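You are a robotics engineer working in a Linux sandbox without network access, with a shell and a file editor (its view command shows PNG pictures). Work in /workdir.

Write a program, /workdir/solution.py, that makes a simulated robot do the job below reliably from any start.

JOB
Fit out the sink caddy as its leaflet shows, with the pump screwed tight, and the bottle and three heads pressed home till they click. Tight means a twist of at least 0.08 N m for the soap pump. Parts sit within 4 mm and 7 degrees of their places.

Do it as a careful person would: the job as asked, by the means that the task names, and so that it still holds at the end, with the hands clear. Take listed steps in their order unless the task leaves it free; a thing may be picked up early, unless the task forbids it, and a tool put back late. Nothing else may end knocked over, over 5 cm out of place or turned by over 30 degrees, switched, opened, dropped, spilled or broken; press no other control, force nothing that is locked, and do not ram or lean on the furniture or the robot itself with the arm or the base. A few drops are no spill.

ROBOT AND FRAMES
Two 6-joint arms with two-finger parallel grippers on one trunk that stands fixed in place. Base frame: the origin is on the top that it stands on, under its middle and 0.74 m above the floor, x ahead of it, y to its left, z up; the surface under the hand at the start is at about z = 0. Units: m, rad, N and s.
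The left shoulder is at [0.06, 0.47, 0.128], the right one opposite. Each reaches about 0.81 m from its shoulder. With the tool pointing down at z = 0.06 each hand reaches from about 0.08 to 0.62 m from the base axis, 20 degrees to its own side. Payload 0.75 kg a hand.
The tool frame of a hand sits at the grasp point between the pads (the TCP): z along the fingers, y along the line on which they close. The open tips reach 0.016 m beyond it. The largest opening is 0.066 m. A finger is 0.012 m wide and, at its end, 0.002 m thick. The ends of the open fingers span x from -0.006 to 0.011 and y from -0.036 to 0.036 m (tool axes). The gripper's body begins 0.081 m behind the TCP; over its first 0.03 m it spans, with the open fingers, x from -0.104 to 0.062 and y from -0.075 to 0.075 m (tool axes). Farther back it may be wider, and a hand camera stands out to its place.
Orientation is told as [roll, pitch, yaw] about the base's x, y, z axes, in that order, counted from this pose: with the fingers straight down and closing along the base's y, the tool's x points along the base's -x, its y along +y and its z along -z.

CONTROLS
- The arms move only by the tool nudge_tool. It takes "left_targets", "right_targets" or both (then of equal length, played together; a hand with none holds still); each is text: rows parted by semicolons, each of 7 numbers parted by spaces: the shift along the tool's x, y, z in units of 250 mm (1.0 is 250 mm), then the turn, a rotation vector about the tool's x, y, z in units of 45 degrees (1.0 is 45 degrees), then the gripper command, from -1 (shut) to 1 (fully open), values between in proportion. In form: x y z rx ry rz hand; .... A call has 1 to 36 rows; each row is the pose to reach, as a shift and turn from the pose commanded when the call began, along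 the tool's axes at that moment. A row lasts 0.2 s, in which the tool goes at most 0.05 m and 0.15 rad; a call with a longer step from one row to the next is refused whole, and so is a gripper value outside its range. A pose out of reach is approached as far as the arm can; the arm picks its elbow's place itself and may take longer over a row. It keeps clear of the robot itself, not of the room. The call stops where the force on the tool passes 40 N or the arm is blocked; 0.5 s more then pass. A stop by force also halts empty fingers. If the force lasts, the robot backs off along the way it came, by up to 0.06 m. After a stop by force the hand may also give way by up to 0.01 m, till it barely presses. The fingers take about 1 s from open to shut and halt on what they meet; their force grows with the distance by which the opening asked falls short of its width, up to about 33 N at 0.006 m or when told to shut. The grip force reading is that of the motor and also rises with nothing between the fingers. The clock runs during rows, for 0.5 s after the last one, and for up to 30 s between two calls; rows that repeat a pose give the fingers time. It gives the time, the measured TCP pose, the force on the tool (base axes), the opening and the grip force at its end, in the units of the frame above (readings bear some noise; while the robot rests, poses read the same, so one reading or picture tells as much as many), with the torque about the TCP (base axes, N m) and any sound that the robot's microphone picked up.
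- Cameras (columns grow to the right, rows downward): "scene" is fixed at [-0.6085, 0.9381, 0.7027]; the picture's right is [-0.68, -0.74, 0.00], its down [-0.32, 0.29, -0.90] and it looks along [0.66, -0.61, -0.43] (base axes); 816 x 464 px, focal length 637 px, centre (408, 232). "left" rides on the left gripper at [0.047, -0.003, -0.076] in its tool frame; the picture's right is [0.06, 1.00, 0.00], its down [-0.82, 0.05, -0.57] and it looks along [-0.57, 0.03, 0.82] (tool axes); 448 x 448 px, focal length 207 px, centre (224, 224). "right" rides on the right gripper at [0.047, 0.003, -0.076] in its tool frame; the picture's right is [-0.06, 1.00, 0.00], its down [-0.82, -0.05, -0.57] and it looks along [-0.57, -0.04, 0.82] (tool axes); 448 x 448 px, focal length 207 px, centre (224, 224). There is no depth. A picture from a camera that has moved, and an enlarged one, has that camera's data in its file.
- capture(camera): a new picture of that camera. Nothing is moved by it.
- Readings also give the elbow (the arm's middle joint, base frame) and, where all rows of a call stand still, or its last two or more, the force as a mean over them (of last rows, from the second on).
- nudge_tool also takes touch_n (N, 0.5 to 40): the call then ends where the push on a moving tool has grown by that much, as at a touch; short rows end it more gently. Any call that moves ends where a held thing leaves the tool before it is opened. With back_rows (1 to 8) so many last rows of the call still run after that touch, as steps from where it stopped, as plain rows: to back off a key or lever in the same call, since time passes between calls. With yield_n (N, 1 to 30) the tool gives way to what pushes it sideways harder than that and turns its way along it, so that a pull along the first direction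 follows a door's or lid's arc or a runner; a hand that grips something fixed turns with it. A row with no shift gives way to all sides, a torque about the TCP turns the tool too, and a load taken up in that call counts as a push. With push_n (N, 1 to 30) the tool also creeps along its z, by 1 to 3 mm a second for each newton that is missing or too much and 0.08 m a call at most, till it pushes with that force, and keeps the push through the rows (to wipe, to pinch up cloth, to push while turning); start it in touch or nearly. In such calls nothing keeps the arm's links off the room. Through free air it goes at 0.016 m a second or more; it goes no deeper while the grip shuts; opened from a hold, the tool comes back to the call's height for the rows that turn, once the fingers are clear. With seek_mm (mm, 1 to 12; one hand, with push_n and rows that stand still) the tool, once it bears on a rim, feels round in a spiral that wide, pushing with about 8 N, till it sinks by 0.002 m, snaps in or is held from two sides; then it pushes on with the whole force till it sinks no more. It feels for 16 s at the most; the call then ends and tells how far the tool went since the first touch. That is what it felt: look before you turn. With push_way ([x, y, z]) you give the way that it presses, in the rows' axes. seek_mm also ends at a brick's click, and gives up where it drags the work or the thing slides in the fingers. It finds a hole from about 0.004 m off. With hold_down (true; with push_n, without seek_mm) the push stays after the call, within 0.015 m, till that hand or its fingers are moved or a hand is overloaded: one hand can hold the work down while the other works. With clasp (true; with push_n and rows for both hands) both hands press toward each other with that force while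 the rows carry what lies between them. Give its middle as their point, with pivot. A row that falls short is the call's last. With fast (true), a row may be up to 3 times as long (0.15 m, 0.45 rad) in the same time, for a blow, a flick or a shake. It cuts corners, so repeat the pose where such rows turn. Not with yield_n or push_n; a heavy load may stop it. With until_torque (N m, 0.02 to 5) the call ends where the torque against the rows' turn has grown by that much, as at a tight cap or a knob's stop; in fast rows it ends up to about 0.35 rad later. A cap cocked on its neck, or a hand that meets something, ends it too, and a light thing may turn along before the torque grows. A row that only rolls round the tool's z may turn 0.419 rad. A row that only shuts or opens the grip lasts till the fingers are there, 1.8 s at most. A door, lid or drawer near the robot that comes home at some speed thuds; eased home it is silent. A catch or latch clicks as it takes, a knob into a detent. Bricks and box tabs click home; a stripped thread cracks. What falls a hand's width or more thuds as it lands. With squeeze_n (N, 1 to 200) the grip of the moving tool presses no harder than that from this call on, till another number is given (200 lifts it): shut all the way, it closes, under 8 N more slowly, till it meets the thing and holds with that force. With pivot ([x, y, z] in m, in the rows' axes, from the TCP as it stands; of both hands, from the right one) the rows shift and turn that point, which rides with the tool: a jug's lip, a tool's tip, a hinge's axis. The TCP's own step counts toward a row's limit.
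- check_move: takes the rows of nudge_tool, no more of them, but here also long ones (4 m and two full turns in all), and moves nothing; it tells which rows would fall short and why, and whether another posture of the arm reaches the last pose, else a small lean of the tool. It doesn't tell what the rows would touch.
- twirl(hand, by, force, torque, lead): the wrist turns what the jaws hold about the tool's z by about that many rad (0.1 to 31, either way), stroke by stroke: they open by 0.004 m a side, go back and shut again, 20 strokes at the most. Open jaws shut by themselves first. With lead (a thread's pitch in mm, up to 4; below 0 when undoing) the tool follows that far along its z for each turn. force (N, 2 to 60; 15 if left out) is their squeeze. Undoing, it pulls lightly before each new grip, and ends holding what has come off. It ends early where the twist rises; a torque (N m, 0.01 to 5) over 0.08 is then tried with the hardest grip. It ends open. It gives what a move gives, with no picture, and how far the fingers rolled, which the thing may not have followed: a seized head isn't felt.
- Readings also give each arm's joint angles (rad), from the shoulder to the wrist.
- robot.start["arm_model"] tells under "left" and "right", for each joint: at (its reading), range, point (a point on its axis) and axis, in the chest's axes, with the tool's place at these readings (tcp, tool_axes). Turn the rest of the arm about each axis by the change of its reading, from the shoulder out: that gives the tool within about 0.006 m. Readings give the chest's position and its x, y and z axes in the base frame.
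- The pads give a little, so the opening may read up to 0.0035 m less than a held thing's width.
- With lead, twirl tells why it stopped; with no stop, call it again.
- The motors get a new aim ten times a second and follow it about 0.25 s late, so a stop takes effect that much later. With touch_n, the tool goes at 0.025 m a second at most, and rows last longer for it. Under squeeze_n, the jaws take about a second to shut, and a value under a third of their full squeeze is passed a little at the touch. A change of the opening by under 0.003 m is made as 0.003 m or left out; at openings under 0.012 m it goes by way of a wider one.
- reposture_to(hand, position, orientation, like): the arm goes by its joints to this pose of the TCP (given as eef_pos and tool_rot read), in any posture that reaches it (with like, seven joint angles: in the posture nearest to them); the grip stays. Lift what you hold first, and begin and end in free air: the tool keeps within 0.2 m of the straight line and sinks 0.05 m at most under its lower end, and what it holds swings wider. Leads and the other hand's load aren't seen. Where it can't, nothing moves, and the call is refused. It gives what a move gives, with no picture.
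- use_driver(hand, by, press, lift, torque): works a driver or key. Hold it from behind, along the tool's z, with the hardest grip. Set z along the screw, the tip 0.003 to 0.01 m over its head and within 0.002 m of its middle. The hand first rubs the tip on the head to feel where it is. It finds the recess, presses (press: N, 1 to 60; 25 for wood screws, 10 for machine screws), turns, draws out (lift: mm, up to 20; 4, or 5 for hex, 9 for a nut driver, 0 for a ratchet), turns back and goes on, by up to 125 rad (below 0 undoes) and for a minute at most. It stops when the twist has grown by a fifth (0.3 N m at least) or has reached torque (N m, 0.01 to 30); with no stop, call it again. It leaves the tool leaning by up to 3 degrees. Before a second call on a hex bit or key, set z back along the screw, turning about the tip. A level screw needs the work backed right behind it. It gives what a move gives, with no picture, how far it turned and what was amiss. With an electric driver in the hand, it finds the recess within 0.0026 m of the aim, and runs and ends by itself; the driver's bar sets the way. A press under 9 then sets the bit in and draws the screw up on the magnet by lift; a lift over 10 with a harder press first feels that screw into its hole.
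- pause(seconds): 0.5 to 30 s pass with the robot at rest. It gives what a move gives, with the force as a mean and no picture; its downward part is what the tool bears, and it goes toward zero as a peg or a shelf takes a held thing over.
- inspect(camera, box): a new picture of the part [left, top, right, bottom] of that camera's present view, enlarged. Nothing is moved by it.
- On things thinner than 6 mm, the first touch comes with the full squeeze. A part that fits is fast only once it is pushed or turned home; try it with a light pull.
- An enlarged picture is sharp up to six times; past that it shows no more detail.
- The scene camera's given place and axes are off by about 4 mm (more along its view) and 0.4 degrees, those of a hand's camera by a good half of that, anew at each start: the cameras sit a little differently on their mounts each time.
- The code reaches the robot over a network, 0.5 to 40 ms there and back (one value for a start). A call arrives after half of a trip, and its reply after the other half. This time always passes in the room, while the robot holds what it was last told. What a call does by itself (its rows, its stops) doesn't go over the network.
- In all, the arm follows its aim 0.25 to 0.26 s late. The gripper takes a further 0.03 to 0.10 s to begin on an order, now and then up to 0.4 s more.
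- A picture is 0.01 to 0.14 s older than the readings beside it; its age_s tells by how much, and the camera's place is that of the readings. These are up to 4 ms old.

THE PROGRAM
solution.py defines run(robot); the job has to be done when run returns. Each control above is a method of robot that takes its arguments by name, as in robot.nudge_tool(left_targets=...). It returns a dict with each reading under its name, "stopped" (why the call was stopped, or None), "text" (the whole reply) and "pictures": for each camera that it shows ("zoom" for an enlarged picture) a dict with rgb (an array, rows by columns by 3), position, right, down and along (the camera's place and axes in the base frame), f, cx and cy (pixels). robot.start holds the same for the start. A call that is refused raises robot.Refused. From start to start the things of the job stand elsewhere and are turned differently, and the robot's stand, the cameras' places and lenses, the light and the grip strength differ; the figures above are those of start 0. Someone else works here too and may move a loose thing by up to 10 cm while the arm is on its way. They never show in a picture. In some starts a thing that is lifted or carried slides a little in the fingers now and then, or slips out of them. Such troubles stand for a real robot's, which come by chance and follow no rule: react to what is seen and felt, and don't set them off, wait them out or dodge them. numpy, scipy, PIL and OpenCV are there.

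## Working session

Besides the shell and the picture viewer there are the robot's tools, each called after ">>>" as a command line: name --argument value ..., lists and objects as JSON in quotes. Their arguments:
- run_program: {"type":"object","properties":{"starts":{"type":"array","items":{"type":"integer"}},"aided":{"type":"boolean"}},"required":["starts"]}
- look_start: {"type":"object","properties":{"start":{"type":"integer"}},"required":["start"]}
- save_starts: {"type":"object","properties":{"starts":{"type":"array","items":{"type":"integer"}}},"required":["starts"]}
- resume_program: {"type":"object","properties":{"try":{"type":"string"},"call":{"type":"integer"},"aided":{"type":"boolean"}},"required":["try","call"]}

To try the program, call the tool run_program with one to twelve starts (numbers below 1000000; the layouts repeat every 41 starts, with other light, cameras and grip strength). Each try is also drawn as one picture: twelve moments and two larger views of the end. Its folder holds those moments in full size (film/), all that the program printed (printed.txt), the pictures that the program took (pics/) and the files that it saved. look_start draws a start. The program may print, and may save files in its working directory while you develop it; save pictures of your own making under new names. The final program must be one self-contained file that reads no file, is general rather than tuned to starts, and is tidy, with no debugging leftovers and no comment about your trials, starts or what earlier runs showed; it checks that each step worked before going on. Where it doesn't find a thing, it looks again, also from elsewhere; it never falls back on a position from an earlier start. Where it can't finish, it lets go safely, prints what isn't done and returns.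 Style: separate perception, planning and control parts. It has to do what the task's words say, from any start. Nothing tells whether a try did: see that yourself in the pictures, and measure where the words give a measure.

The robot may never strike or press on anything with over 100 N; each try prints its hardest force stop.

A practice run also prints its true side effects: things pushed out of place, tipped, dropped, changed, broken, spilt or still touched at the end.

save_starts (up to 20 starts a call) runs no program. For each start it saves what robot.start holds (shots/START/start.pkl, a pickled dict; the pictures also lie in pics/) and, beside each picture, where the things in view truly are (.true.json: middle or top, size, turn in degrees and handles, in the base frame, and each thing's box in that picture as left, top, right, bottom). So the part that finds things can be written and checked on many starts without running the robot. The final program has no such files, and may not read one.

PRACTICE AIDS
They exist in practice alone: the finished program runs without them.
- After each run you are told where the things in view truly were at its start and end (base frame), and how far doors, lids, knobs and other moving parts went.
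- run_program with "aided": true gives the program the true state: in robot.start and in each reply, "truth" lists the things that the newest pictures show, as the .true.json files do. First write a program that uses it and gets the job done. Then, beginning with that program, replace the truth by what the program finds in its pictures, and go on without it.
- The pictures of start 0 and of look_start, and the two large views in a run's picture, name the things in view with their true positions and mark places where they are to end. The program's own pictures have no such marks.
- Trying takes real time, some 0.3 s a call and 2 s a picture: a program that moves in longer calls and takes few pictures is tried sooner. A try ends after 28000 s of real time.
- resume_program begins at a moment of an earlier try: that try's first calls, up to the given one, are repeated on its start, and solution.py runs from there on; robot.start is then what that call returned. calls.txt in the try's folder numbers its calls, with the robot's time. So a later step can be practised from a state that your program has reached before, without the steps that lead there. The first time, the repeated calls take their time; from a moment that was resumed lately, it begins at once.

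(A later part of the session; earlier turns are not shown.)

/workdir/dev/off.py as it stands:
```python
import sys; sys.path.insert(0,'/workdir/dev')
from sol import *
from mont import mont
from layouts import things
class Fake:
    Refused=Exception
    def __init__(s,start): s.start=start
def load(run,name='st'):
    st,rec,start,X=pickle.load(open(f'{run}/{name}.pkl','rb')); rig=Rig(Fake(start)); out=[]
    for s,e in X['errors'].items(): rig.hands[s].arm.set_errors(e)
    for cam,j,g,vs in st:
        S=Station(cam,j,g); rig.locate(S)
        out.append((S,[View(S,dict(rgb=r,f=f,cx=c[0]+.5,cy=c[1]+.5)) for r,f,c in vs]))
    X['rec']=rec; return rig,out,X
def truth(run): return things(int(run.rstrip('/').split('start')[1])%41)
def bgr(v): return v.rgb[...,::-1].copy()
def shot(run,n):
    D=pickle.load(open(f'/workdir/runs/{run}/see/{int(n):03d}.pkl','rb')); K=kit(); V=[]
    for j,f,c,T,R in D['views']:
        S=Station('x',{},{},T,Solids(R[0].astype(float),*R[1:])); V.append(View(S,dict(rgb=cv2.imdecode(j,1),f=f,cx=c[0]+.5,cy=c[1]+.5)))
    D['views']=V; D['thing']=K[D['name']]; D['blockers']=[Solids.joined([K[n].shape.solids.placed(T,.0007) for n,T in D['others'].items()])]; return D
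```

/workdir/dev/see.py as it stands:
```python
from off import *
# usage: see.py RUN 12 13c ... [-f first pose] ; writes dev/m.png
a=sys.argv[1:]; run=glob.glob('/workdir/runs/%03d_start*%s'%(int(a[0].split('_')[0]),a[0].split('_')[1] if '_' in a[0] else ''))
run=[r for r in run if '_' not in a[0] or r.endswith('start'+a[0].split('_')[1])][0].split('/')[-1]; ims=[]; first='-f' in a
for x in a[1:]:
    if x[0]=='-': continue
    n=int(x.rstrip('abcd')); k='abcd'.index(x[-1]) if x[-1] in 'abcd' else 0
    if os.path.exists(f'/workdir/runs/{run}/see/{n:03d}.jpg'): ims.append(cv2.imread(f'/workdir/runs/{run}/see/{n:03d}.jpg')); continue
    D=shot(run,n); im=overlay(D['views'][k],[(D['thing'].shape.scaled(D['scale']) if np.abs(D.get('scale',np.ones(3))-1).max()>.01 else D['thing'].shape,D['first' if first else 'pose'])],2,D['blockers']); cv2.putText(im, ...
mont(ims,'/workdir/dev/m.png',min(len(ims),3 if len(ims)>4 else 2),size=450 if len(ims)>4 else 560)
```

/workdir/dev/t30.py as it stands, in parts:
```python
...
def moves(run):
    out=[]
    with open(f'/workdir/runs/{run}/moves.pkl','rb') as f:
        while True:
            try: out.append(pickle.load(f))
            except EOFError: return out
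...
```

View /workdir/dev/m.png

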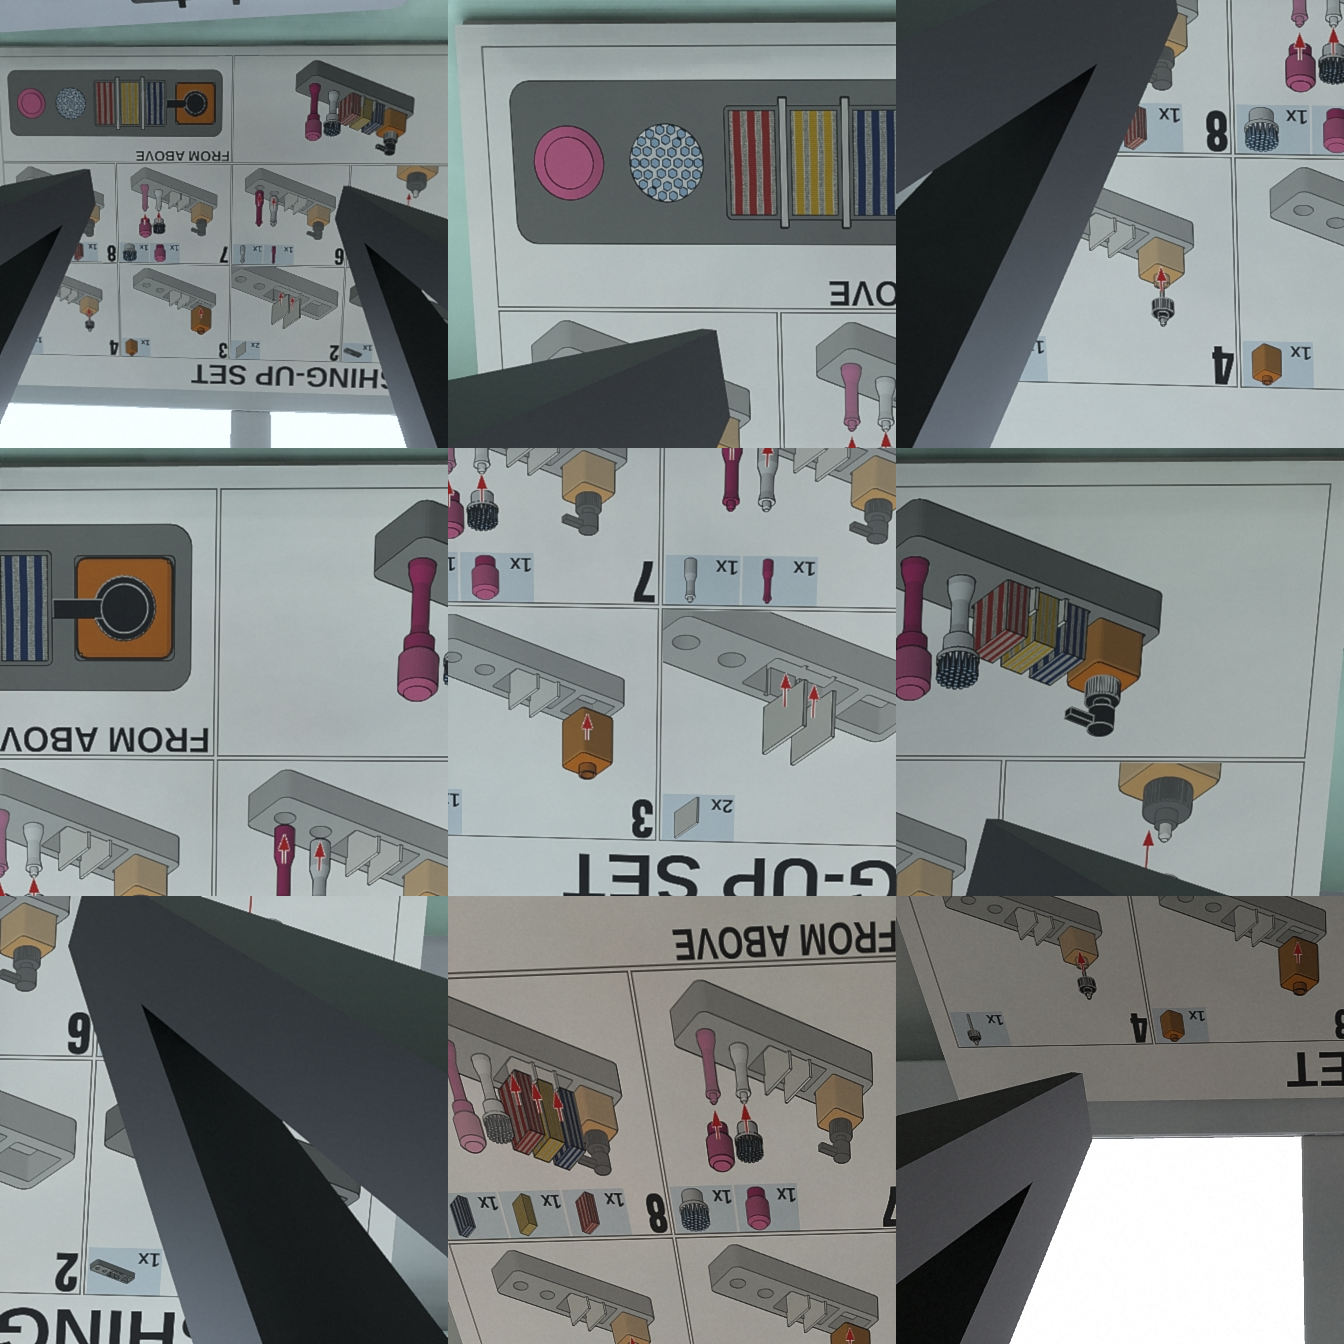

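>>> run_program --starts '[1,2,3,23]'

```text
start 1: the program ran to its end; ended at 997 s after 722 calls; force stops 0; side effects: none; picture: runs/038_start1/film.png
truly, at the start (base frame, m): sink caddy middle [0.327, -0.105, 0.021], turned -89.0 degrees; caddy divider middle [0.471, 0.219, 0.032], turned -95.0 degrees; caddy divider middle [0.468, 0.174, 0.032], turned -95.0 degrees; washing-up pad middle [0.428, 0.373, 0.013], turned -164.0 degrees; washing-up pad middle [0.446, -0.073, 0.013], turned 173.0 degrees; washing-up pad middle [0.192, -0.111, 0.013], turned 19.0 degrees; dish brush handle middle [0.402, -0.373, 0.054], turned -76.0 degrees; cup brush handle middle [0.325, -0.367, 0.064], turned -99.0 degrees; dish soap bottle middle [0.186, 0.15, 0.027], turned -161.0 degrees; soap pump middle [0.159, 0.03, 0.017], turned -18.0 degrees; pump head middle [0.27, -0.304, 0.011], turned -127.0 degrees; dish brush head middle [0.556, -0.462, 0.022], turned 88.0 degrees; cup brush head middle [0.391, -0.429, 0.02], turned -6.0 degrees; packing block middle [0.468, 0.174, 0.034], turned -95.0 degrees; caddy leaflet middle [0.619, -0.136, 0.133], turned -89.0 degrees
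truly, at the end (base frame, m): sink caddy middle [0.326, -0.104, 0.021], turned -89.0 degrees; caddy divider middle [0.325, -0.099, 0.038], turned -89.0 degrees; caddy divider middle [0.325, -0.064, 0.038], turned -89.0 degrees; washing-up pad middle [0.428, 0.373, 0.013], turned -164.0 degrees; washing-up pad middle [0.446, -0.073, 0.013], turned 173.0 degrees; washing-up pad middle [0.192, -0.111, 0.013], turned 19.0 degrees; dish brush handle middle [0.402, -0.373, 0.054], turned -76.0 degrees; cup brush handle middle [0.325, -0.367, 0.064], turned -99.0 degrees; dish soap bottle middle [0.151, 0.059, 0.027], turned 2.0 degrees; soap pump middle [0.152, 0.034, 0.027], turned 2.0 degrees; pump head middle [0.141, -0.017, 0.027], turned -177.0 degrees; dish brush head middle [0.556, -0.462, 0.022], turned 88.0 degrees; cup brush head middle [0.391, -0.429, 0.02], turned -6.0 degrees
Trying again: the pump is not where it was expected.
Trying again: the pump head was not found.
Trying again: the pump head was not found.
Trying again: the pump head was not found.
Giving up: the pump head could not be fitted.
Not done: pump head, dish handle, cup handle, dish head, cup head, blue pad, yellow pad, red pad.

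start 2: the program ran to its end; ended at 707 s after 480 calls; force stops 0; side effects: none; picture: runs/038_start2/film.png
truly, at the start (base frame, m): sink caddy middle [0.341, 0.05, 0.021], turned 118.0 degrees; caddy divider middle [0.417, 0.352, 0.032], turned -88.0 degrees; caddy divider middle [0.419, 0.307, 0.032], turned -88.0 degrees; washing-up pad middle [0.096, 0.23, 0.013], turned 34.0 degrees; washing-up pad middle [0.338, 0.573, 0.013], turned 149.0 degrees; washing-up pad middle [0.298, 0.357, 0.013], turned -134.0 degrees; dish brush handle middle [0.412, -0.149, 0.054], turned -96.0 degrees; cup brush handle middle [0.393, -0.197, 0.064], turned -97.0 degrees; dish soap bottle middle [0.145, 0.034, 0.027], turned -58.0 degrees; soap pump middle [0.354, 0.308, 0.017], turned 99.0 degrees; pump head middle [0.098, -0.205, 0.011], turned 159.0 degrees; dish brush head middle [0.297, -0.19, 0.022], turned 76.0 degrees; cup brush head middle [0.463, -0.212, 0.02], turned -165.0 degrees; packing block middle [0.419, 0.307, 0.034], turned -88.0 degrees; caddy leaflet middle [0.61, 0.125, 0.133], turned -88.0 degrees
truly, at the end (base frame, m): sink caddy middle [0.341, 0.05, 0.021], turned 118.0 degrees; caddy divider middle [0.343, 0.046, 0.038], turned -62.0 degrees; caddy divider middle [0.359, 0.015, 0.038], turned 118.0 degrees; washing-up pad middle [0.096, 0.23, 0.013], turned 34.0 degrees; washing-up pad middle [0.338, 0.573, 0.013], turned 149.0 degrees; washing-up pad middle [0.298, 0.357, 0.013], turned -125.0 degrees; dish brush handle middle [0.412, -0.149, 0.054], turned -96.0 degrees; cup brush handle middle [0.393, -0.197, 0.064], turned -97.0 degrees; dish soap bottle middle [0.394, -0.05, 0.058], turned -61.0 degrees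; soap pump middle [0.228, -0.046, 0.017], turned -78.0 degrees; pump head middle [0.098, -0.205, 0.011], turned 159.0 degrees; dish brush head middle [0.297, -0.19, 0.022], turned 76.0 degrees; cup brush head middle [0.463, -0.212, 0.02], turned -165.0 degrees; packing block middle [0.418, 0.307, 0.034], turned -88.0 degrees
Trying again: the second divider does not go in.
Trying again: the pump is not where it was expected.
Trying again: the pump does not go in.
Trying again: the pump does not go in.
Trying again: the pump does not go in.
Giving up: the pump could not be fitted.
Not done: pump, pump head, dish handle, cup handle, dish head, cup head, blue pad, yellow pad, red pad.

start 3: the program ran to its end; ended at 664 s after 411 calls; force stops 0; side effects: none; picture: runs/038_start3/film.png
truly, at the start (base frame, m): sink caddy middle [0.316, 0.123, 0.021], turned -90.0 degrees; caddy divider middle [0.394, 0.44, 0.032], turned -78.0 degrees; caddy divider middle [0.404, 0.396, 0.032], turned -78.0 degrees; washing-up pad middle [0.047, 0.169, 0.013], turned 96.0 degrees; washing-up pad middle [0.2, 0.071, 0.013], turned 173.0 degrees; washing-up pad middle [0.181, 0.221, 0.013], turned -58.0 degrees; dish brush handle middle [0.402, -0.159, 0.054], turned -105.0 degrees; cup brush handle middle [0.455, -0.245, 0.064], turned -92.0 degrees; dish soap bottle middle [0.293, 0.39, 0.027], turned 103.0 degrees; soap pump middle [0.42, 0.08, 0.017], turned -179.0 degrees; pump head middle [0.219, -0.134, 0.011], turned 115.0 degrees; dish brush head middle [0.397, -0.287, 0.022], turned 108.0 degrees; cup brush head middle [0.157, -0.009, 0.02], turned -164.0 degrees; packing block middle [0.404, 0.396, 0.034], turned -78.0 degrees; caddy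 leaflet middle [0.6, 0.201, 0.133], turned -87.0 degrees
truly, at the end (base frame, m): sink caddy middle [0.316, 0.123, 0.021], turned -90.0 degrees; caddy divider middle [0.316, 0.127, 0.038], turned -90.0 degrees; caddy divider middle [0.316, 0.163, 0.038], turned -90.0 degrees; washing-up pad middle [0.047, 0.169, 0.013], turned 96.0 degrees; washing-up pad middle [0.2, 0.071, 0.013], turned 173.0 degrees; washing-up pad middle [0.181, 0.221, 0.013], turned -58.0 degrees; dish brush handle middle [0.402, -0.159, 0.054], turned -105.0 degrees; cup brush handle middle [0.455, -0.245, 0.064], turned -92.0 degrees; dish soap bottle middle [0.316, 0.236, 0.058], turned -90.0 degrees; soap pump middle [0.256, 0.37, 0.017], turned 99.0 degrees; pump head middle [0.219, -0.134, 0.011], turned 115.0 degrees; dish brush head middle [0.397, -0.287, 0.022], turned 108.0 degrees; cup brush head middle [0.157, -0.009, 0.02], turned -164.0 degrees; packing block middle [0.403, 0.396, 0.034], turned -78.0 degrees
Trying again: the pump does not go in.
Trying again: the pump does not go in.
Trying again: the pump does not go in.
Trying again: the pump does not go in.
Giving up: the pump could not be fitted.
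Not done: pump, pump head, dish handle, cup handle, dish head, cup head, blue pad, yellow pad, red pad.

start 23: the program ran to its end; ended at 1347 s after 893 calls; force stops 0; side effects: none; picture: runs/038_start23/film.png
truly, at the start (base frame, m): sink caddy middle [0.419, -0.032, 0.021], turned 97.0 degrees; caddy divider middle [0.341, 0.382, 0.032], turned -55.0 degrees; caddy divider middle [0.367, 0.345, 0.032], turned -55.0 degrees; washing-up pad middle [0.212, 0.182, 0.013], turned -41.0 degrees; washing-up pad middle [0.14, -0.003, 0.013], turned -10.0 degrees; washing-up pad middle [0.254, -0.046, 0.013], turned -66.0 degrees; dish brush handle middle [0.292, -0.249, 0.054], turned -102.0 degrees; cup brush handle middle [0.342, -0.276, 0.064], turned -121.0 degrees; dish soap bottle middle [0.201, 0.355, 0.027], turned -44.0 degrees; soap pump middle [0.552, 0.366, 0.017], turned 68.0 degrees; pump head middle [0.442, -0.346, 0.011], turned 23.0 degrees; dish brush head middle [0.521, -0.288, 0.022], turned -170.0 degrees; cup brush head middle [0.404, -0.276, 0.02], turned -96.0 degrees; caddy leaflet middle [0.615, 0.005, 0.133], turned -93.0 degrees; packing block middle [0.367, 0.345, 0.034], turned -55.0 degrees
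truly, at the end (base frame, m): sink caddy middle [0.418, -0.032, 0.021], turned 97.0 degrees; caddy divider middle [0.419, -0.037, 0.038], turned 97.0 degrees; caddy divider middle [0.422, -0.071, 0.038], turned -83.0 degrees; washing-up pad middle [0.425, -0.088, 0.053], turned -84.0 degrees; washing-up pad middle [0.419, -0.053, 0.053], turned -83.0 degrees; washing-up pad middle [0.414, -0.02, 0.053], turned -82.0 degrees; dish brush handle middle [0.411, 0.03, 0.064], turned -87.0 degrees; cup brush handle middle [0.403, 0.085, 0.074], turned -7.0 degrees; dish soap bottle middle [0.431, -0.144, 0.059], turned 96.0 degrees; soap pump middle [0.431, -0.144, 0.084], turned 155.0 degrees; pump head middle [0.43, -0.131, 0.134], turned 96.0 degrees; dish brush head middle [0.411, 0.03, 0.127], turned -102.0 degrees; cup brush head middle [0.402, 0.086, 0.155], turned -98.0 degrees; packing block middle [0.365, 0.346, 0.034], turned -55.0 degrees
Trying again: the blue pad does not sit right yet.
All parts are fitted.
```

```bash
cd /workdir; tail -40 /tmp/mem.txt | cut -c1-90 | sed -n '1~4p'; cat > dev/lg.sh <<'E'
#!/bin/bash
# lg.sh RUN_START [from-pattern] [lines]
f=$(ls -d /workdir/runs/$(printf %03d $((10#${1%_*})))_start${1#*_})/log.txt
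cut -c1-150 $f | grep -v "confirm\|caddy sup\|check_move None" | sed -n "/${2:-.}/,\$p" | head -${3:-150}
E
chmod +x dev/lg.sh; dev/lg.sh 38_1 "CHECKPOINT bottle" 175
```

```text
05:28:06 Mem: 3984 958 2675 13 582 3026 0.17 0.33 0.41 2/142 6025
05:29:26 Mem: 3984 968 2721 13 527 3016 0.32 0.33 0.40 2/142 6049
05:30:46 Mem: 3984 979 2685 13 553 3005 0.48 0.36 0.40 3/141 6073
05:32:06 Mem: 3984 676 3011 13 528 3307 0.31 0.34 0.39 3/135 6117
05:33:27 Mem: 3984 672 2970 13 574 3311 0.29 0.33 0.38 1/136 6142
05:34:47 Mem: 3984 671 2947 13 599 3313 0.68 0.43 0.41 2/137 6167
05:36:07 Mem: 3984 484 3288 13 444 3500 0.33 0.40 0.40 2/132 6200
05:37:27 Mem: 3984 482 3311 13 424 3502 0.36 0.39 0.39 2/132 6225
05:38:47 Mem: 3984 486 3350 13 380 3498 0.09 0.29 0.35 2/133 6250
05:40:07 Mem: 3984 483 3398 13 336 3501 0.20 0.28 0.34 4/132 6274
CHECKPOINT bottle 209 t 326.4 cpu 28
   route bottle seat 0.74
   pick left lean 48 up 0.0 cost 0.24 [175.19 145.62  28.82]
  [25] bottle sup 0.99 seen 394 moved [2.  1.4 0. ] mm [-0.  0.  0.] deg
  [26] bottle sup 1.00 seen 376 moved [-0.5 -0.2  0. ] mm [-0.  0.  0.] deg
   eased in [ 0.18 -0.48 -0.29] [-0.6 -0.4  1.5]
   grasp gap 0.0533
  [27] bottle in the hand sup 1.00 seen 346 moved [-1.1 -0.3  1.2] mm [ 0.2 -0.2 -0.3] deg
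CHECKPOINT picked 223 t 347.8 cpu 32
   route bottle seat 0.49
   seat left lean 42 up 0.0 cost 0.49 [329.42  10.01  73.23]
  [28] bottle in the hand sup 1.00 seen 346 moved [ 0.  -0.1  0.2] mm [-0.3 -0.1 -0. ] deg
  [31] bottle sup 0.97 seen 1421 moved [ 0.2 -0.1  0.1] mm [-0.4 -0.3  0.2] deg
   at 8.0 [ 1.54 -2.   41.64] [ 0.6 -0.4 -0.7]
   at 4.0 [ 0.13 -0.68 36.52] [ 0.9 -1.4 -1.2]
   at 0.0 [ 1.03 -1.33 34.38] [-0.9  0.2  1. ]
   at -3.0 [-0.55 -0.16 29.51] [0.6 0.2 4.3]
   bear 2.0 [ 0.24  0.75 25.84] [ 1.3 -2.2  1.1] 0.0533
   bear 2.0 [ 0.11  1.05 17.94] [ 1.4 -2.4  0.4] 0.0533
   bear 2.0 [-0.21  1.22 13.99] [ 1.2 -2.8  0.1] 0.0533
   bear 2.0 [-0.25  1.2  10.33] [ 1.7 -2.9  1.3] 0.0533
   bear 2.0 [0.05 1.22 6.16] [ 1.5 -2.8  0.5] 0.0533
   bear 2.0 [0.06 1.03 3.13] [ 0.2 -1.  -0.4] 0.0533
   bear 2.0 [0.26 1.08 1.28] [ 0.6 -1.5  3. ] 0.0533
   bear 2.0 [0.52 0.15 1.  ] [ 0.  -0.4  5.5] 0.0533
   bear 10.0 [0.3  0.48 0.92] [ 0.65 -0.78 12.54] 0.0533
   call 248 nudge_tool None {'heard': 'snap'}
   bear 14.0 [0.55 0.72 0.2 ] [ 3.39 -5.23 13.73] 0.0533
   bear 0.5 [0.59 0.58 0.01] [-0.73  3.78  4.77] 0.0533
  [32] snap down
  [35] bottle sup 0.97 seen 1244 moved [ 0.2 -0.3 -0.1] mm [-0.2 -0.2 -0.1] deg
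   misfit [0.09 0.58 0.41]
CHECKPOINT released 258 t 399.7 cpu 33
CHECKPOINT pump 258 t 399.7 cpu 33
   route pump seat 1.61
   pick left lean 20 up 0.0 cost 0.07 [140.11  37.92  25.47]
  [36] pump sup 0.94 seen 382 moved [ 0.9 -0.2  0. ] mm [-0.  -0.  -0.2] deg
  [37] pump sup 0.94 seen 378 moved [0.4 0.1 0. ] mm [-0. -0. -0.] deg
   eased in [ 0.33  0.52 -2.06] [-0.3 -2.7 -1.5]
   grasp gap 0.0328
  [38] pump in the hand sup 0.95 seen 352 moved [-1.1  0.5  0.9] mm [ 0.   0.1 -0.1] deg
CHECKPOINT picked 274 t 424.4 cpu 36
   route pump seat 1.54
   seat left lean 70 up 0.0 cost 1.54 [334.08  15.92 107.2 ]
  [39] pump in the hand sup 0.97 seen 350 moved [-0.1 -0.1 -0.1] mm [ 0.2 -0.1 -0.1] deg
  [42] bottle sup 0.95 seen 1185 moved [-0.4 -1.  -0.7] mm [-0.7  0.3 -0.2] deg
  [43] pump sup 0.96 seen 994 moved [0.1 0.1 0.2] mm [-0.2  0.1 -0.1] deg
   at 8.0 [ 1.61 -0.93 84.77] [ 0.7 -1.   0.6]
   at 4.0 [ 0.12 -0.4  79.14] [-1.6  1.9  0.3]
   at 0.0 [ 0.58 -0.7  75.36] [-1.   0.   0.4]
   at -3.0 [ 0.01 -0.36 70.82] [0.8 1.  0.3]
   bear 2.0 [-0.64  0.86 64.34] [-1.3  1.8  0.5] 0.0328
   bear 2.0 [-1.17  0.45 54.16] [ 0.2 -0.6  1.4] 0.0328
   bear 2.0 [-1.55  0.76 42.98] [-0.5  0.3  0.8] 0.0328
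   bear 2.0 [-0.91  0.36 31.78] [0.7 0.8 0.5] 0.0328
   bear 2.0 [-1.92  0.76 19.12] [ 1.  -0.2 -0.7] 0.0328
   bear 2.0 [-1.77  1.07 13.7 ] [-0.1 -0.5  0.8] 0.0328
   bear 2.0 [0.13 2.22 6.44] [-1.6 -0.8 -1.1] 0.0329
   bear 2.0 [-0.25  1.48  6.49] [-3.3  3.4  5.5] 0.0328
   bear 0.5 [-0.28  1.48  6.4 ] [-1.18  4.43  2.27] 0.0328
  [44] snap down
  [47] bottle sup 1.00 seen 693 moved [-0.3 -0.   0.1] mm [ 0.3  0.3 -0. ] deg
  [48] pump sup 0.92 seen 1176 moved [-0.1 -0.5 -0.6] mm [ 0.2 -0.2  6.8] deg
   misfit [5.72 0.19 0.74]
CHECKPOINT released 305 t 467.8 cpu 37
   turning [0.12 0.34]
   turn left lean 0 up 0.0 cost 0.12 [328.56   9.48 120.49]
  [49] pump sup 0.90 seen 252 moved [ 0.3 -0.  -0.1] mm [ 0.1  0.7 -0. ] deg
  [50] pump sup 0.95 seen 276 moved [-0.4 -0.1  0.1] mm [-0.2  0.1 -0. ] deg
   eased in [-0.16  0.06 -0.55] [ 1.8 -4.5  0.9]
   call 316 twirl it has come off its thread and is still held {'heard': 'pop', 'fingers rolled': 2.304, 'strokes': 2}
   call 317 twirl None {'fingers rolled': 4.992, 'strokes': 3}
   call 318 twirl None {'fingers rolled': 4.992, 'strokes': 3}
   call 319 twirl the twist at the wrist rose to the torque asked for {'fingers rolled': 0.401, 'strokes': 2}
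  [53] bottle sup 1.00 seen 302 moved [-0.7 -0.2  1.5] mm [-0.9  1.5  1.8] deg
  [54] pump sup 0.86 seen 420 moved [-0.2  0.2 -0.1] mm [ 0.2  0.4 -0.3] deg
   misfit [-1.33  0.38  1.72]
CHECKPOINT pump head 326 t 569.8 cpu 38
   route pump head seat 0.92
   pick right lean 0 up 0.0 cost 0.2 [ 282.27 -293.11   20.  ]
  [55] pump head sup 0.99 seen 188 moved [ 0.2 -0.3 -0. ] mm [-0.   0.   0.5] deg
  [56] pump head sup 0.99 seen 184 moved [ 0.1  0.5 -0. ] mm [-0.   0.  -0.1] deg
   eased in [ 0.32 -0.35 -0.1 ] [0.7 0.2 1. ]
   grasp gap 0.0236
  [57] pump head in the hand sup 0.97 seen 172 moved [-0.3 -0.6  0.1] mm [-0.8 -0.1  0.5] deg
CHECKPOINT picked 340 t 591.5 cpu 41
   route pump head seat 0.72
   seat right lean 1 up 0.0 cost 0.72 [328.89   9.62 142.66]
  [58] pump head in the hand sup 0.95 seen 172 moved [-0.   0.  -0.1] mm [-0.4  0.1 -0. ] deg
  [61] pump sup 0.93 seen 674 moved [0.5 0.4 0.6] mm [ 0.5 -1.3  0.3] deg
  [62] pump head sup 0.92 seen 426 moved [-0.1  0.2  0.5] mm [0.5 0.1 0.2] deg
   at 8.0 [ 0.95 -1.32 20.14] [2.  5.7 1.2]
   at 4.0 [ 1.97 -0.06 17.11] [-0.5 -0.3  0.4]
   at 0.0 [-0.17 -0.12  8.68] [3.1 5.4 0.7]
   at -3.0 [-0.17 -0.12  8.68] [3.1 5.4 0.7]
   bear 2.0 [-0.03 -1.4   8.79] [1.1 2.2 0.6] 0.0236
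   bear 3.5 [ 0.58 -3.05  8.27] [2.3 3.1 1.6] 0.0236
   bear 5.0 [ 1.   -4.14  8.51] [0.4 1.6 3.1] 0.0236
   bear 6.5 [-0.07 -3.69  8.03] [2.1 3.8 3.6] 0.0236
   bear 8.0 [-0.27 -4.01  7.56] [-1.1  0.   3.6] 0.0236
   bear 10.0 [-0.62 -4.51  7.04] [0.16 0.47 4.32] 0.0236
   bear 14.0 [-0.73 -4.9   5.84] [ 2.97  5.48 10.37] 0.0236
   bear 18.0 [-0.6  -4.63  5.59] [ 1.12  1.16 10.32] 0.0236
   bear 22.0 [-0.69 -4.72  5.36] [ 2.13  4.07 14.8 ] 0.0236
   bear 26.0 [-0.62 -4.76  4.85] [ 0.37  0.75 16.84] 0.0236
   bear 30.0 [-0.62 -4.89  4.25] [ 2.35  3.93 21.  ] 0.0236
   call 366 nudge_tool None {'heard': 'snap'}
   bear 34.0 [-0.34 -4.94  0.11] [ 3.1   6.18 23.59] 0.0236
   bear 0.5 [-0.33 -4.73  2.33] [-0.55 -1.21 -1.49] 0.0236
  [63] snap down
  [66] pump sup 0.23 seen 440 moved [ 1.6  0.2 -0.4] mm [-0.9  1.2 -0. ] deg
TROUBLE 376 the pump is not where it was expected
   seek leaflet [ 638.56 -134.6   132.5 ]
   seek pump head None
   seek pump head None
CHECKPOINT pump head 490 t 751.3 cpu 48
TROUBLE 490 the pump head was not found
   seek pump head None
   seek pump head None
CHECKPOINT pump head 606 t 868.0 cpu 56
TROUBLE 606 the pump head was not found
   seek leaflet None
   seek yellow pad None
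   seek pump head None
   seek leaflet [ 623.46 -134.66  132.5 ]
   seek yellow pad [450.14 -73.85  12.4 ]
   seek pump head None
CHECKPOINT pump head 714 t 981.8 cpu 66
TROUBLE 714 the pump head was not found
END 722 997.3 cpu 68
```

```bash
cd /workdir && rm -f dev/m.png && python3 dev/see.py 38_1 62a 62c 63 66a 66c 66d
```

```text
(no output)
```

View /workdir/dev/m.png

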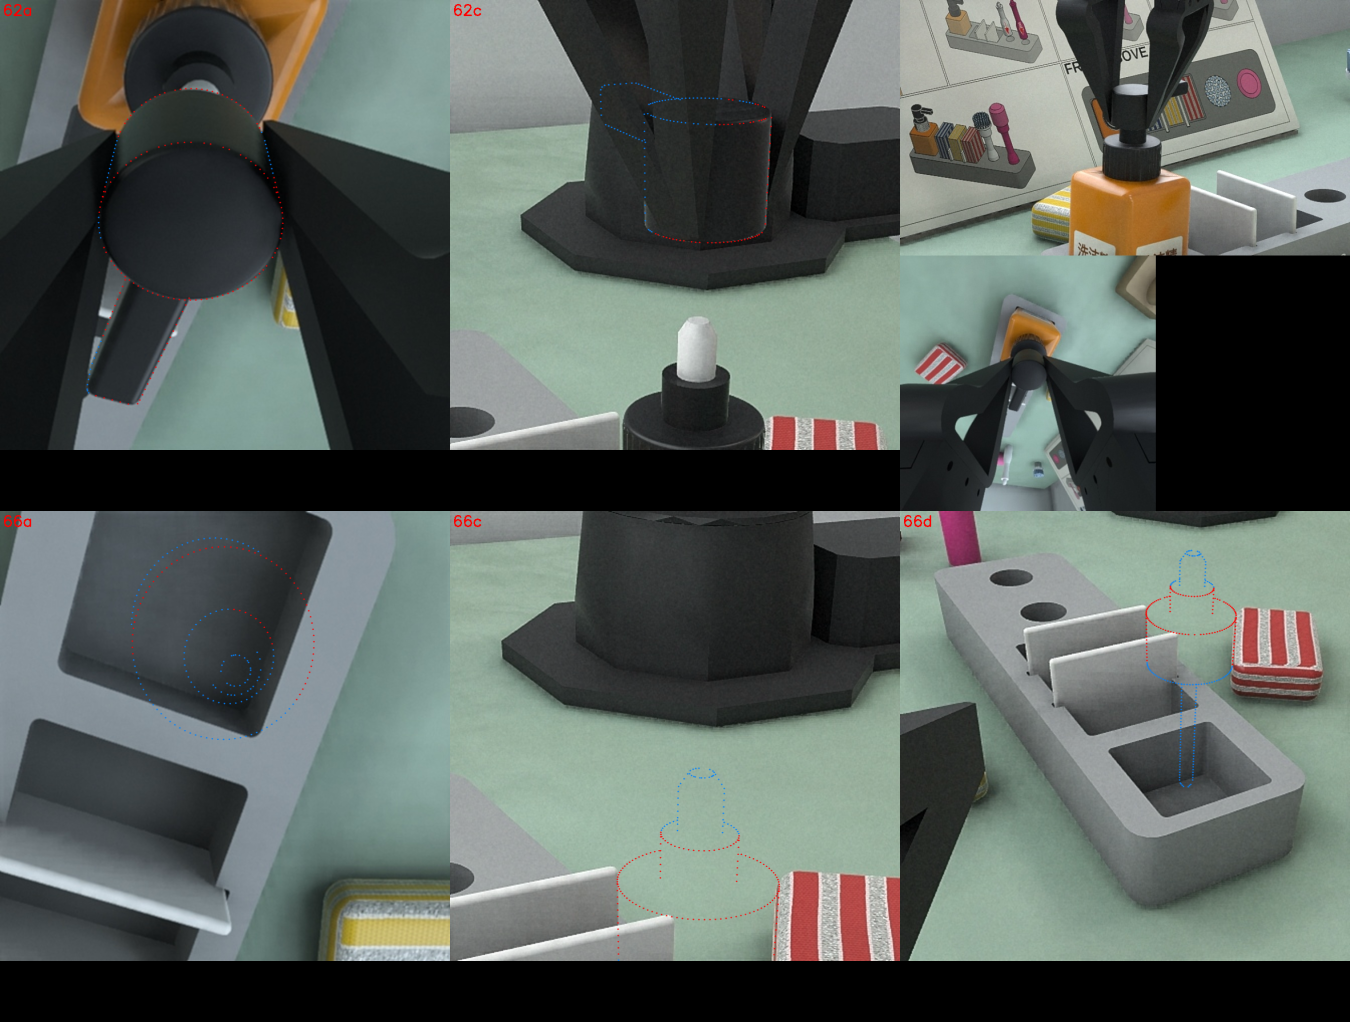

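View /workdir/runs/038_start1/film.png

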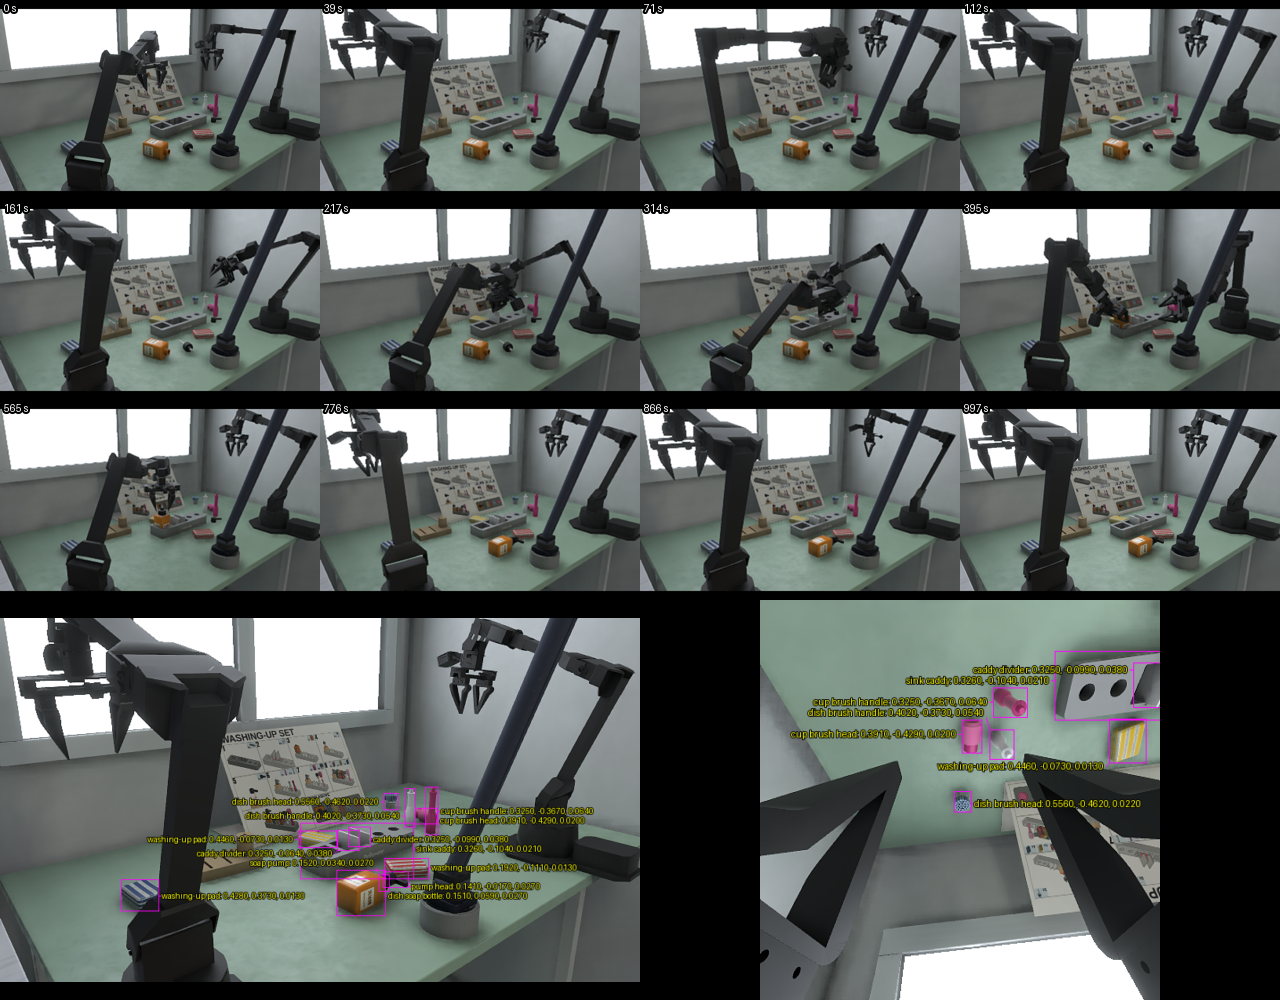

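```bash
cd /workdir && sed -n '364,380p' runs/038_start1/calls.txt | cut -c1-260; ls runs/038_start1 runs/038_start1/film | tr '\n' ' '; python3 - <<'E'
import pickle,numpy as np
np.set_printoptions(precision=3,suppress=True)
M=[]
with open('/workdir/runs/038_start1/moves.pkl','rb') as f:
    try:
        while 1: M.append(pickle.load(f))
    except EOFError: pass
k=max(i for i,m in enumerate(M) if m[6])
for m in M[k-3:k+6]: print(m[0],m[2],m[5],m[6])
E
```

```text
364 630.1 s nudge_tool
365 631.4 s nudge_tool
366 632.7 s nudge_tool
367 634.2 s nudge_tool
368 634.3 s inspect
369 634.3 s capture
370 635.2 s nudge_tool
371 637.5 s nudge_tool
372 638.6 s nudge_tool
373 638.7 s inspect
374 638.7 s inspect
375 638.7 s inspect
376 638.7 s inspect
377 639.8 s nudge_tool
378 640.5 s nudge_tool
379 642.4 s nudge_tool
380 646.2 s nudge_tool
runs/038_start1: calls.txt cp_113.pkl cp_129.pkl cp_165.pkl cp_180.pkl cp_209.pkl cp_223.pkl cp_258.pkl cp_274.pkl cp_305.pkl cp_326.pkl cp_340.pkl cp_490.pkl cp_606.pkl cp_714.pkl film film.png log.txt moves.pkl pics printed.txt see solution.py st1.pkl st2.pkl st4.pkl st6.pkl  runs/038_start1/film: 00_0s.png 01_39s.png 02_71s.png 03_112s.png 04_161s.png 05_217s.png 06_314s.png 07_395s.png 08_565s.png 09_776s.png 10_866s.png 11_997s.png right [ 1.081  0.744  0.706 -0.07   1.695  2.168] [ 0.37  0.75 16.84] True
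right [ 1.081  0.745  0.707 -0.07   1.694  2.168] [ 2.35  3.93 21.  ] True
right [ 1.081  0.747  0.717 -0.071  1.686  2.168] [ 3.1   6.18 23.59] True
right [ 1.081  0.749  0.707 -0.069  1.693  2.168] [-0.55 -1.21 -1.49] True
right [ 1.081  0.748  0.708 -0.071  1.691  2.168] [-0.37 -0.02 -1.24] False
right [ 1.081  0.699  0.529 -0.071  1.806  2.168] [ 0.1  0.5 -2.2] False
right [ 1.081  0.687  0.542 -0.073  1.793  2.168] [2.47 4.42 1.3 ] False
left [0.275 0.569 1.504 1.256 1.722 1.04 ] [-0.12  0.13  0.31] False
right [ 1.081  0.686  0.543 -0.073  1.794  2.168] [3.34 5.15 2.18] False
```

```bash
cd /workdir && dev/lg.sh 38_3 "CHECKPOINT pump" 75
```

```text
CHECKPOINT pump 259 t 398.4 cpu 31
   route pump table 2.66
   pick left lean 0 up 0.0 cost 0.1 [446.06  80.15  26.  ]
  [36] pump sup 0.95 seen 346 moved [ 0.1 -0.6 -0. ] mm [ 0.  -0.   0.1] deg
  [37] pump sup 0.96 seen 346 moved [-0.2  0.4 -0. ] mm [-0.  -0.  -0.1] deg
   eased in [ 1.33 -0.22 -0.06] [ 4.2 -4.5 -0.6]
   grasp gap 0.0328
  [38] pump in the hand sup 0.95 seen 308 moved [ 0.9  0.  -1.3] mm [ 0.1 -0.1  0.3] deg
CHECKPOINT picked 275 t 423.8 cpu 35
   route pump table 2.57
   table left lean 0 up 0.0 cost 0.0 [250.5  368.19  26.  ]
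  [39] pump in the hand sup 0.89 seen 310 moved [-0.1 -0.3 -0.1] mm [ 1.7 -1.   0. ] deg
   set down miss [ 0.27 -0.49  0.34] [-1.4  0.   8.9]
  [40] pump sup 0.97 seen 346 moved [ 3.5 -3.3 -0. ] mm [ 0.  -0.  -0.8] deg
   route pump seat 1.37
   pick left lean 48 up 0.0 cost 0.21 [257.72 370.46  23.02]
  [41] pump sup 0.90 seen 320 moved [-0.  -0.7 -0. ] mm [-0.  0. -0.] deg
  [42] pump sup 0.79 seen 256 moved [-0.4 -0.7  0. ] mm [-0.   0.   0.1] deg
   eased in [-0.   -0.42 -0.32] [1.3 0.3 0.4]
   grasp gap 0.0321
  [43] pump in the hand sup 0.76 seen 204 moved [-0.1 -0.1 -0.2] mm [ 1.1 -0.7 -0.1] deg
CHECKPOINT picked 298 t 456.4 cpu 37
   route pump seat 1.16
   seat left lean 41 up 0.0 cost 1.16 [319.85 229.89 110.51]
  [44] pump in the hand sup 0.90 seen 204 moved [-0.1 -0.  -0. ] mm [-0.3  0.3 -0.1] deg
  [47] bottle sup 0.93 seen 776 moved [-0.3  0.4 -0.2] mm [-0.1 -0.5  0.4] deg
  [48] pump sup 0.92 seen 556 moved [-0.1 -0.1  1.1] mm [ 0.3 -0.1 -0.2] deg
   at 8.0 [ 0.75  0.07 84.19] [-0.1 -1.2  0.2]
   at 4.0 [-0.23  0.48 79.08] [-0.4  0.5 -0.9]
   at 0.0 [ 0.09 -1.07 76.35] [ 0.7 -1.1  1.1]
   at -3.0 [ 0.25 -0.5  72.37] [ 0.5 -0.5  1.6]
   bear 2.0 [-1.49 -2.07 69.81] [-0.1 -0.9  0. ] 0.0321
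   bear 2.0 [-2.16 -4.43 62.18] [ 0.8 -0.7  0.8] 0.0321
   bear 2.0 [-3.28 -4.55 54.53] [-0.6  1.1  0.2] 0.0321
   bear 2.0 [-3.65 -5.11 45.48] [-0.1 -0.2  1.2] 0.0321
   bear 2.0 [-3.6  -4.99 36.87] [-0.4 -0.8  0.1] 0.0321
   bear 2.0 [-4.04 -5.04 29.  ] [ 0.7 -0.8  0.9] 0.0321
   bear 2.0 [-3.65 -5.09 20.73] [ 0.4 -2.1  0.3] 0.0321
   bear 2.0 [-4.43 -4.72 16.09] [-0.4  0.2  0.7] 0.0321
   bear 2.0 [-2.45 -3.53 13.49] [ 0.6 -1.2  4.1] 0.0321
   bear 2.0 [-1.59 -3.3  13.61] [-1.1 -0.4  8.4] 0.0321
   bear 3.5 [-1.5  -3.08 13.5 ] [ 0.5 -1.1 11.7] 0.0321
   bear 5.0 [-1.44 -3.41 13.29] [-0.4 -0.2 11.1] 0.0321
TROUBLE 325 the pump does not go in
CHECKPOINT pump 325 t 507.9 cpu 38
   route pump seat 1.68
   seat left lean 42 up 0.0 cost 1.18 [319.38 230.06 110.28]
  [49] pump in the hand sup 0.91 seen 194 moved [ 0.   0.1 -1. ] mm [1.1 0.2 0. ] deg
  [52] bottle sup 0.95 seen 779 moved [-0.6  0.1 -0.2] mm [-0.  0. -0.] deg
  [53] pump sup 0.91 seen 528 moved [-0.  -0.1  1.2] mm [ 0.2 -0.3 -0. ] deg
   at 8.0 [ 1.24  0.16 83.94] [ 1.4 -2.9  0.2]
   at 4.0 [ 0.44 -0.46 78.73] [ 0.6 -0.9 -0.3]
   at 0.0 [-0.29 -1.5  77.2 ] [ 0.4 -0.4  1.2]
   at -3.0 [ 0.22 -0.53 71.69] [ 0.5 -0.1  0. ]
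   bear 2.0 [-1.96 -2.87 68.53] [ 0.1  0.8 -0.3] 0.0321
   bear 2.0 [-2.79 -3.95 59.99] [-0.2  1.5  0.3] 0.0321
   bear 2.0 [-3.92 -4.32 50.45] [-0.2 -0.5  0.3] 0.0321
   bear 2.0 [-3.85 -4.75 42.32] [ 0.3 -1.1  0.8] 0.0321
   bear 2.0 [-3.92 -4.67 34.  ] [-0.1  0.7  0.5] 0.0321
   bear 2.0 [-4.14 -4.35 25.68] [-0.1 -0.1  1.3] 0.0321
   bear 2.0 [-3.55 -5.46 17.85] [ 1.  -1.7  0.7] 0.0321
   bear 2.0 [-3.26 -5.01 14.62] [0.2 0.1 0.5] 0.032
   bear 2.0 [-1.61 -4.08 13.94] [-1.1  0.2  6. ] 0.0321
   bear 3.5 [-1.39 -3.97 13.95] [-0.7  0.3  8.7] 0.0321
   bear 5.0 [-1.25 -3.84 13.85] [ 0.   0.8 10.1] 0.0321
TROUBLE 349 the pump does not go in
CHECKPOINT pump 349 t 549.1 cpu 39
   route pump seat 2.18
   seat left lean 42 up 0.0 cost 1.18 [319.16 230.08 110.08]
  [54] pump in the hand sup 0.90 seen 188 moved [ 0.   0.  -1.1] mm [ 0.2  0.2 -0. ] deg
  [57] bottle sup 0.94 seen 780 moved [-0.4  0.5 -0.3] mm [-0.  -0.1 -0. ] deg
  [58] pump sup 0.92 seen 536 moved [-0.  -0.1  1.1] mm [ 0.1 -0.3  0. ] deg
   at 8.0 [ 0.63 -0.28 84.3 ] [ 1.3 -2.7 -0.1]
   at 4.0 [ 0.12 -0.03 78.68] [ 0.6 -0.8 -1.3]
   at 0.0 [ 1.54 -1.2  76.99] [ 0.1 -0.9  0.7]
```

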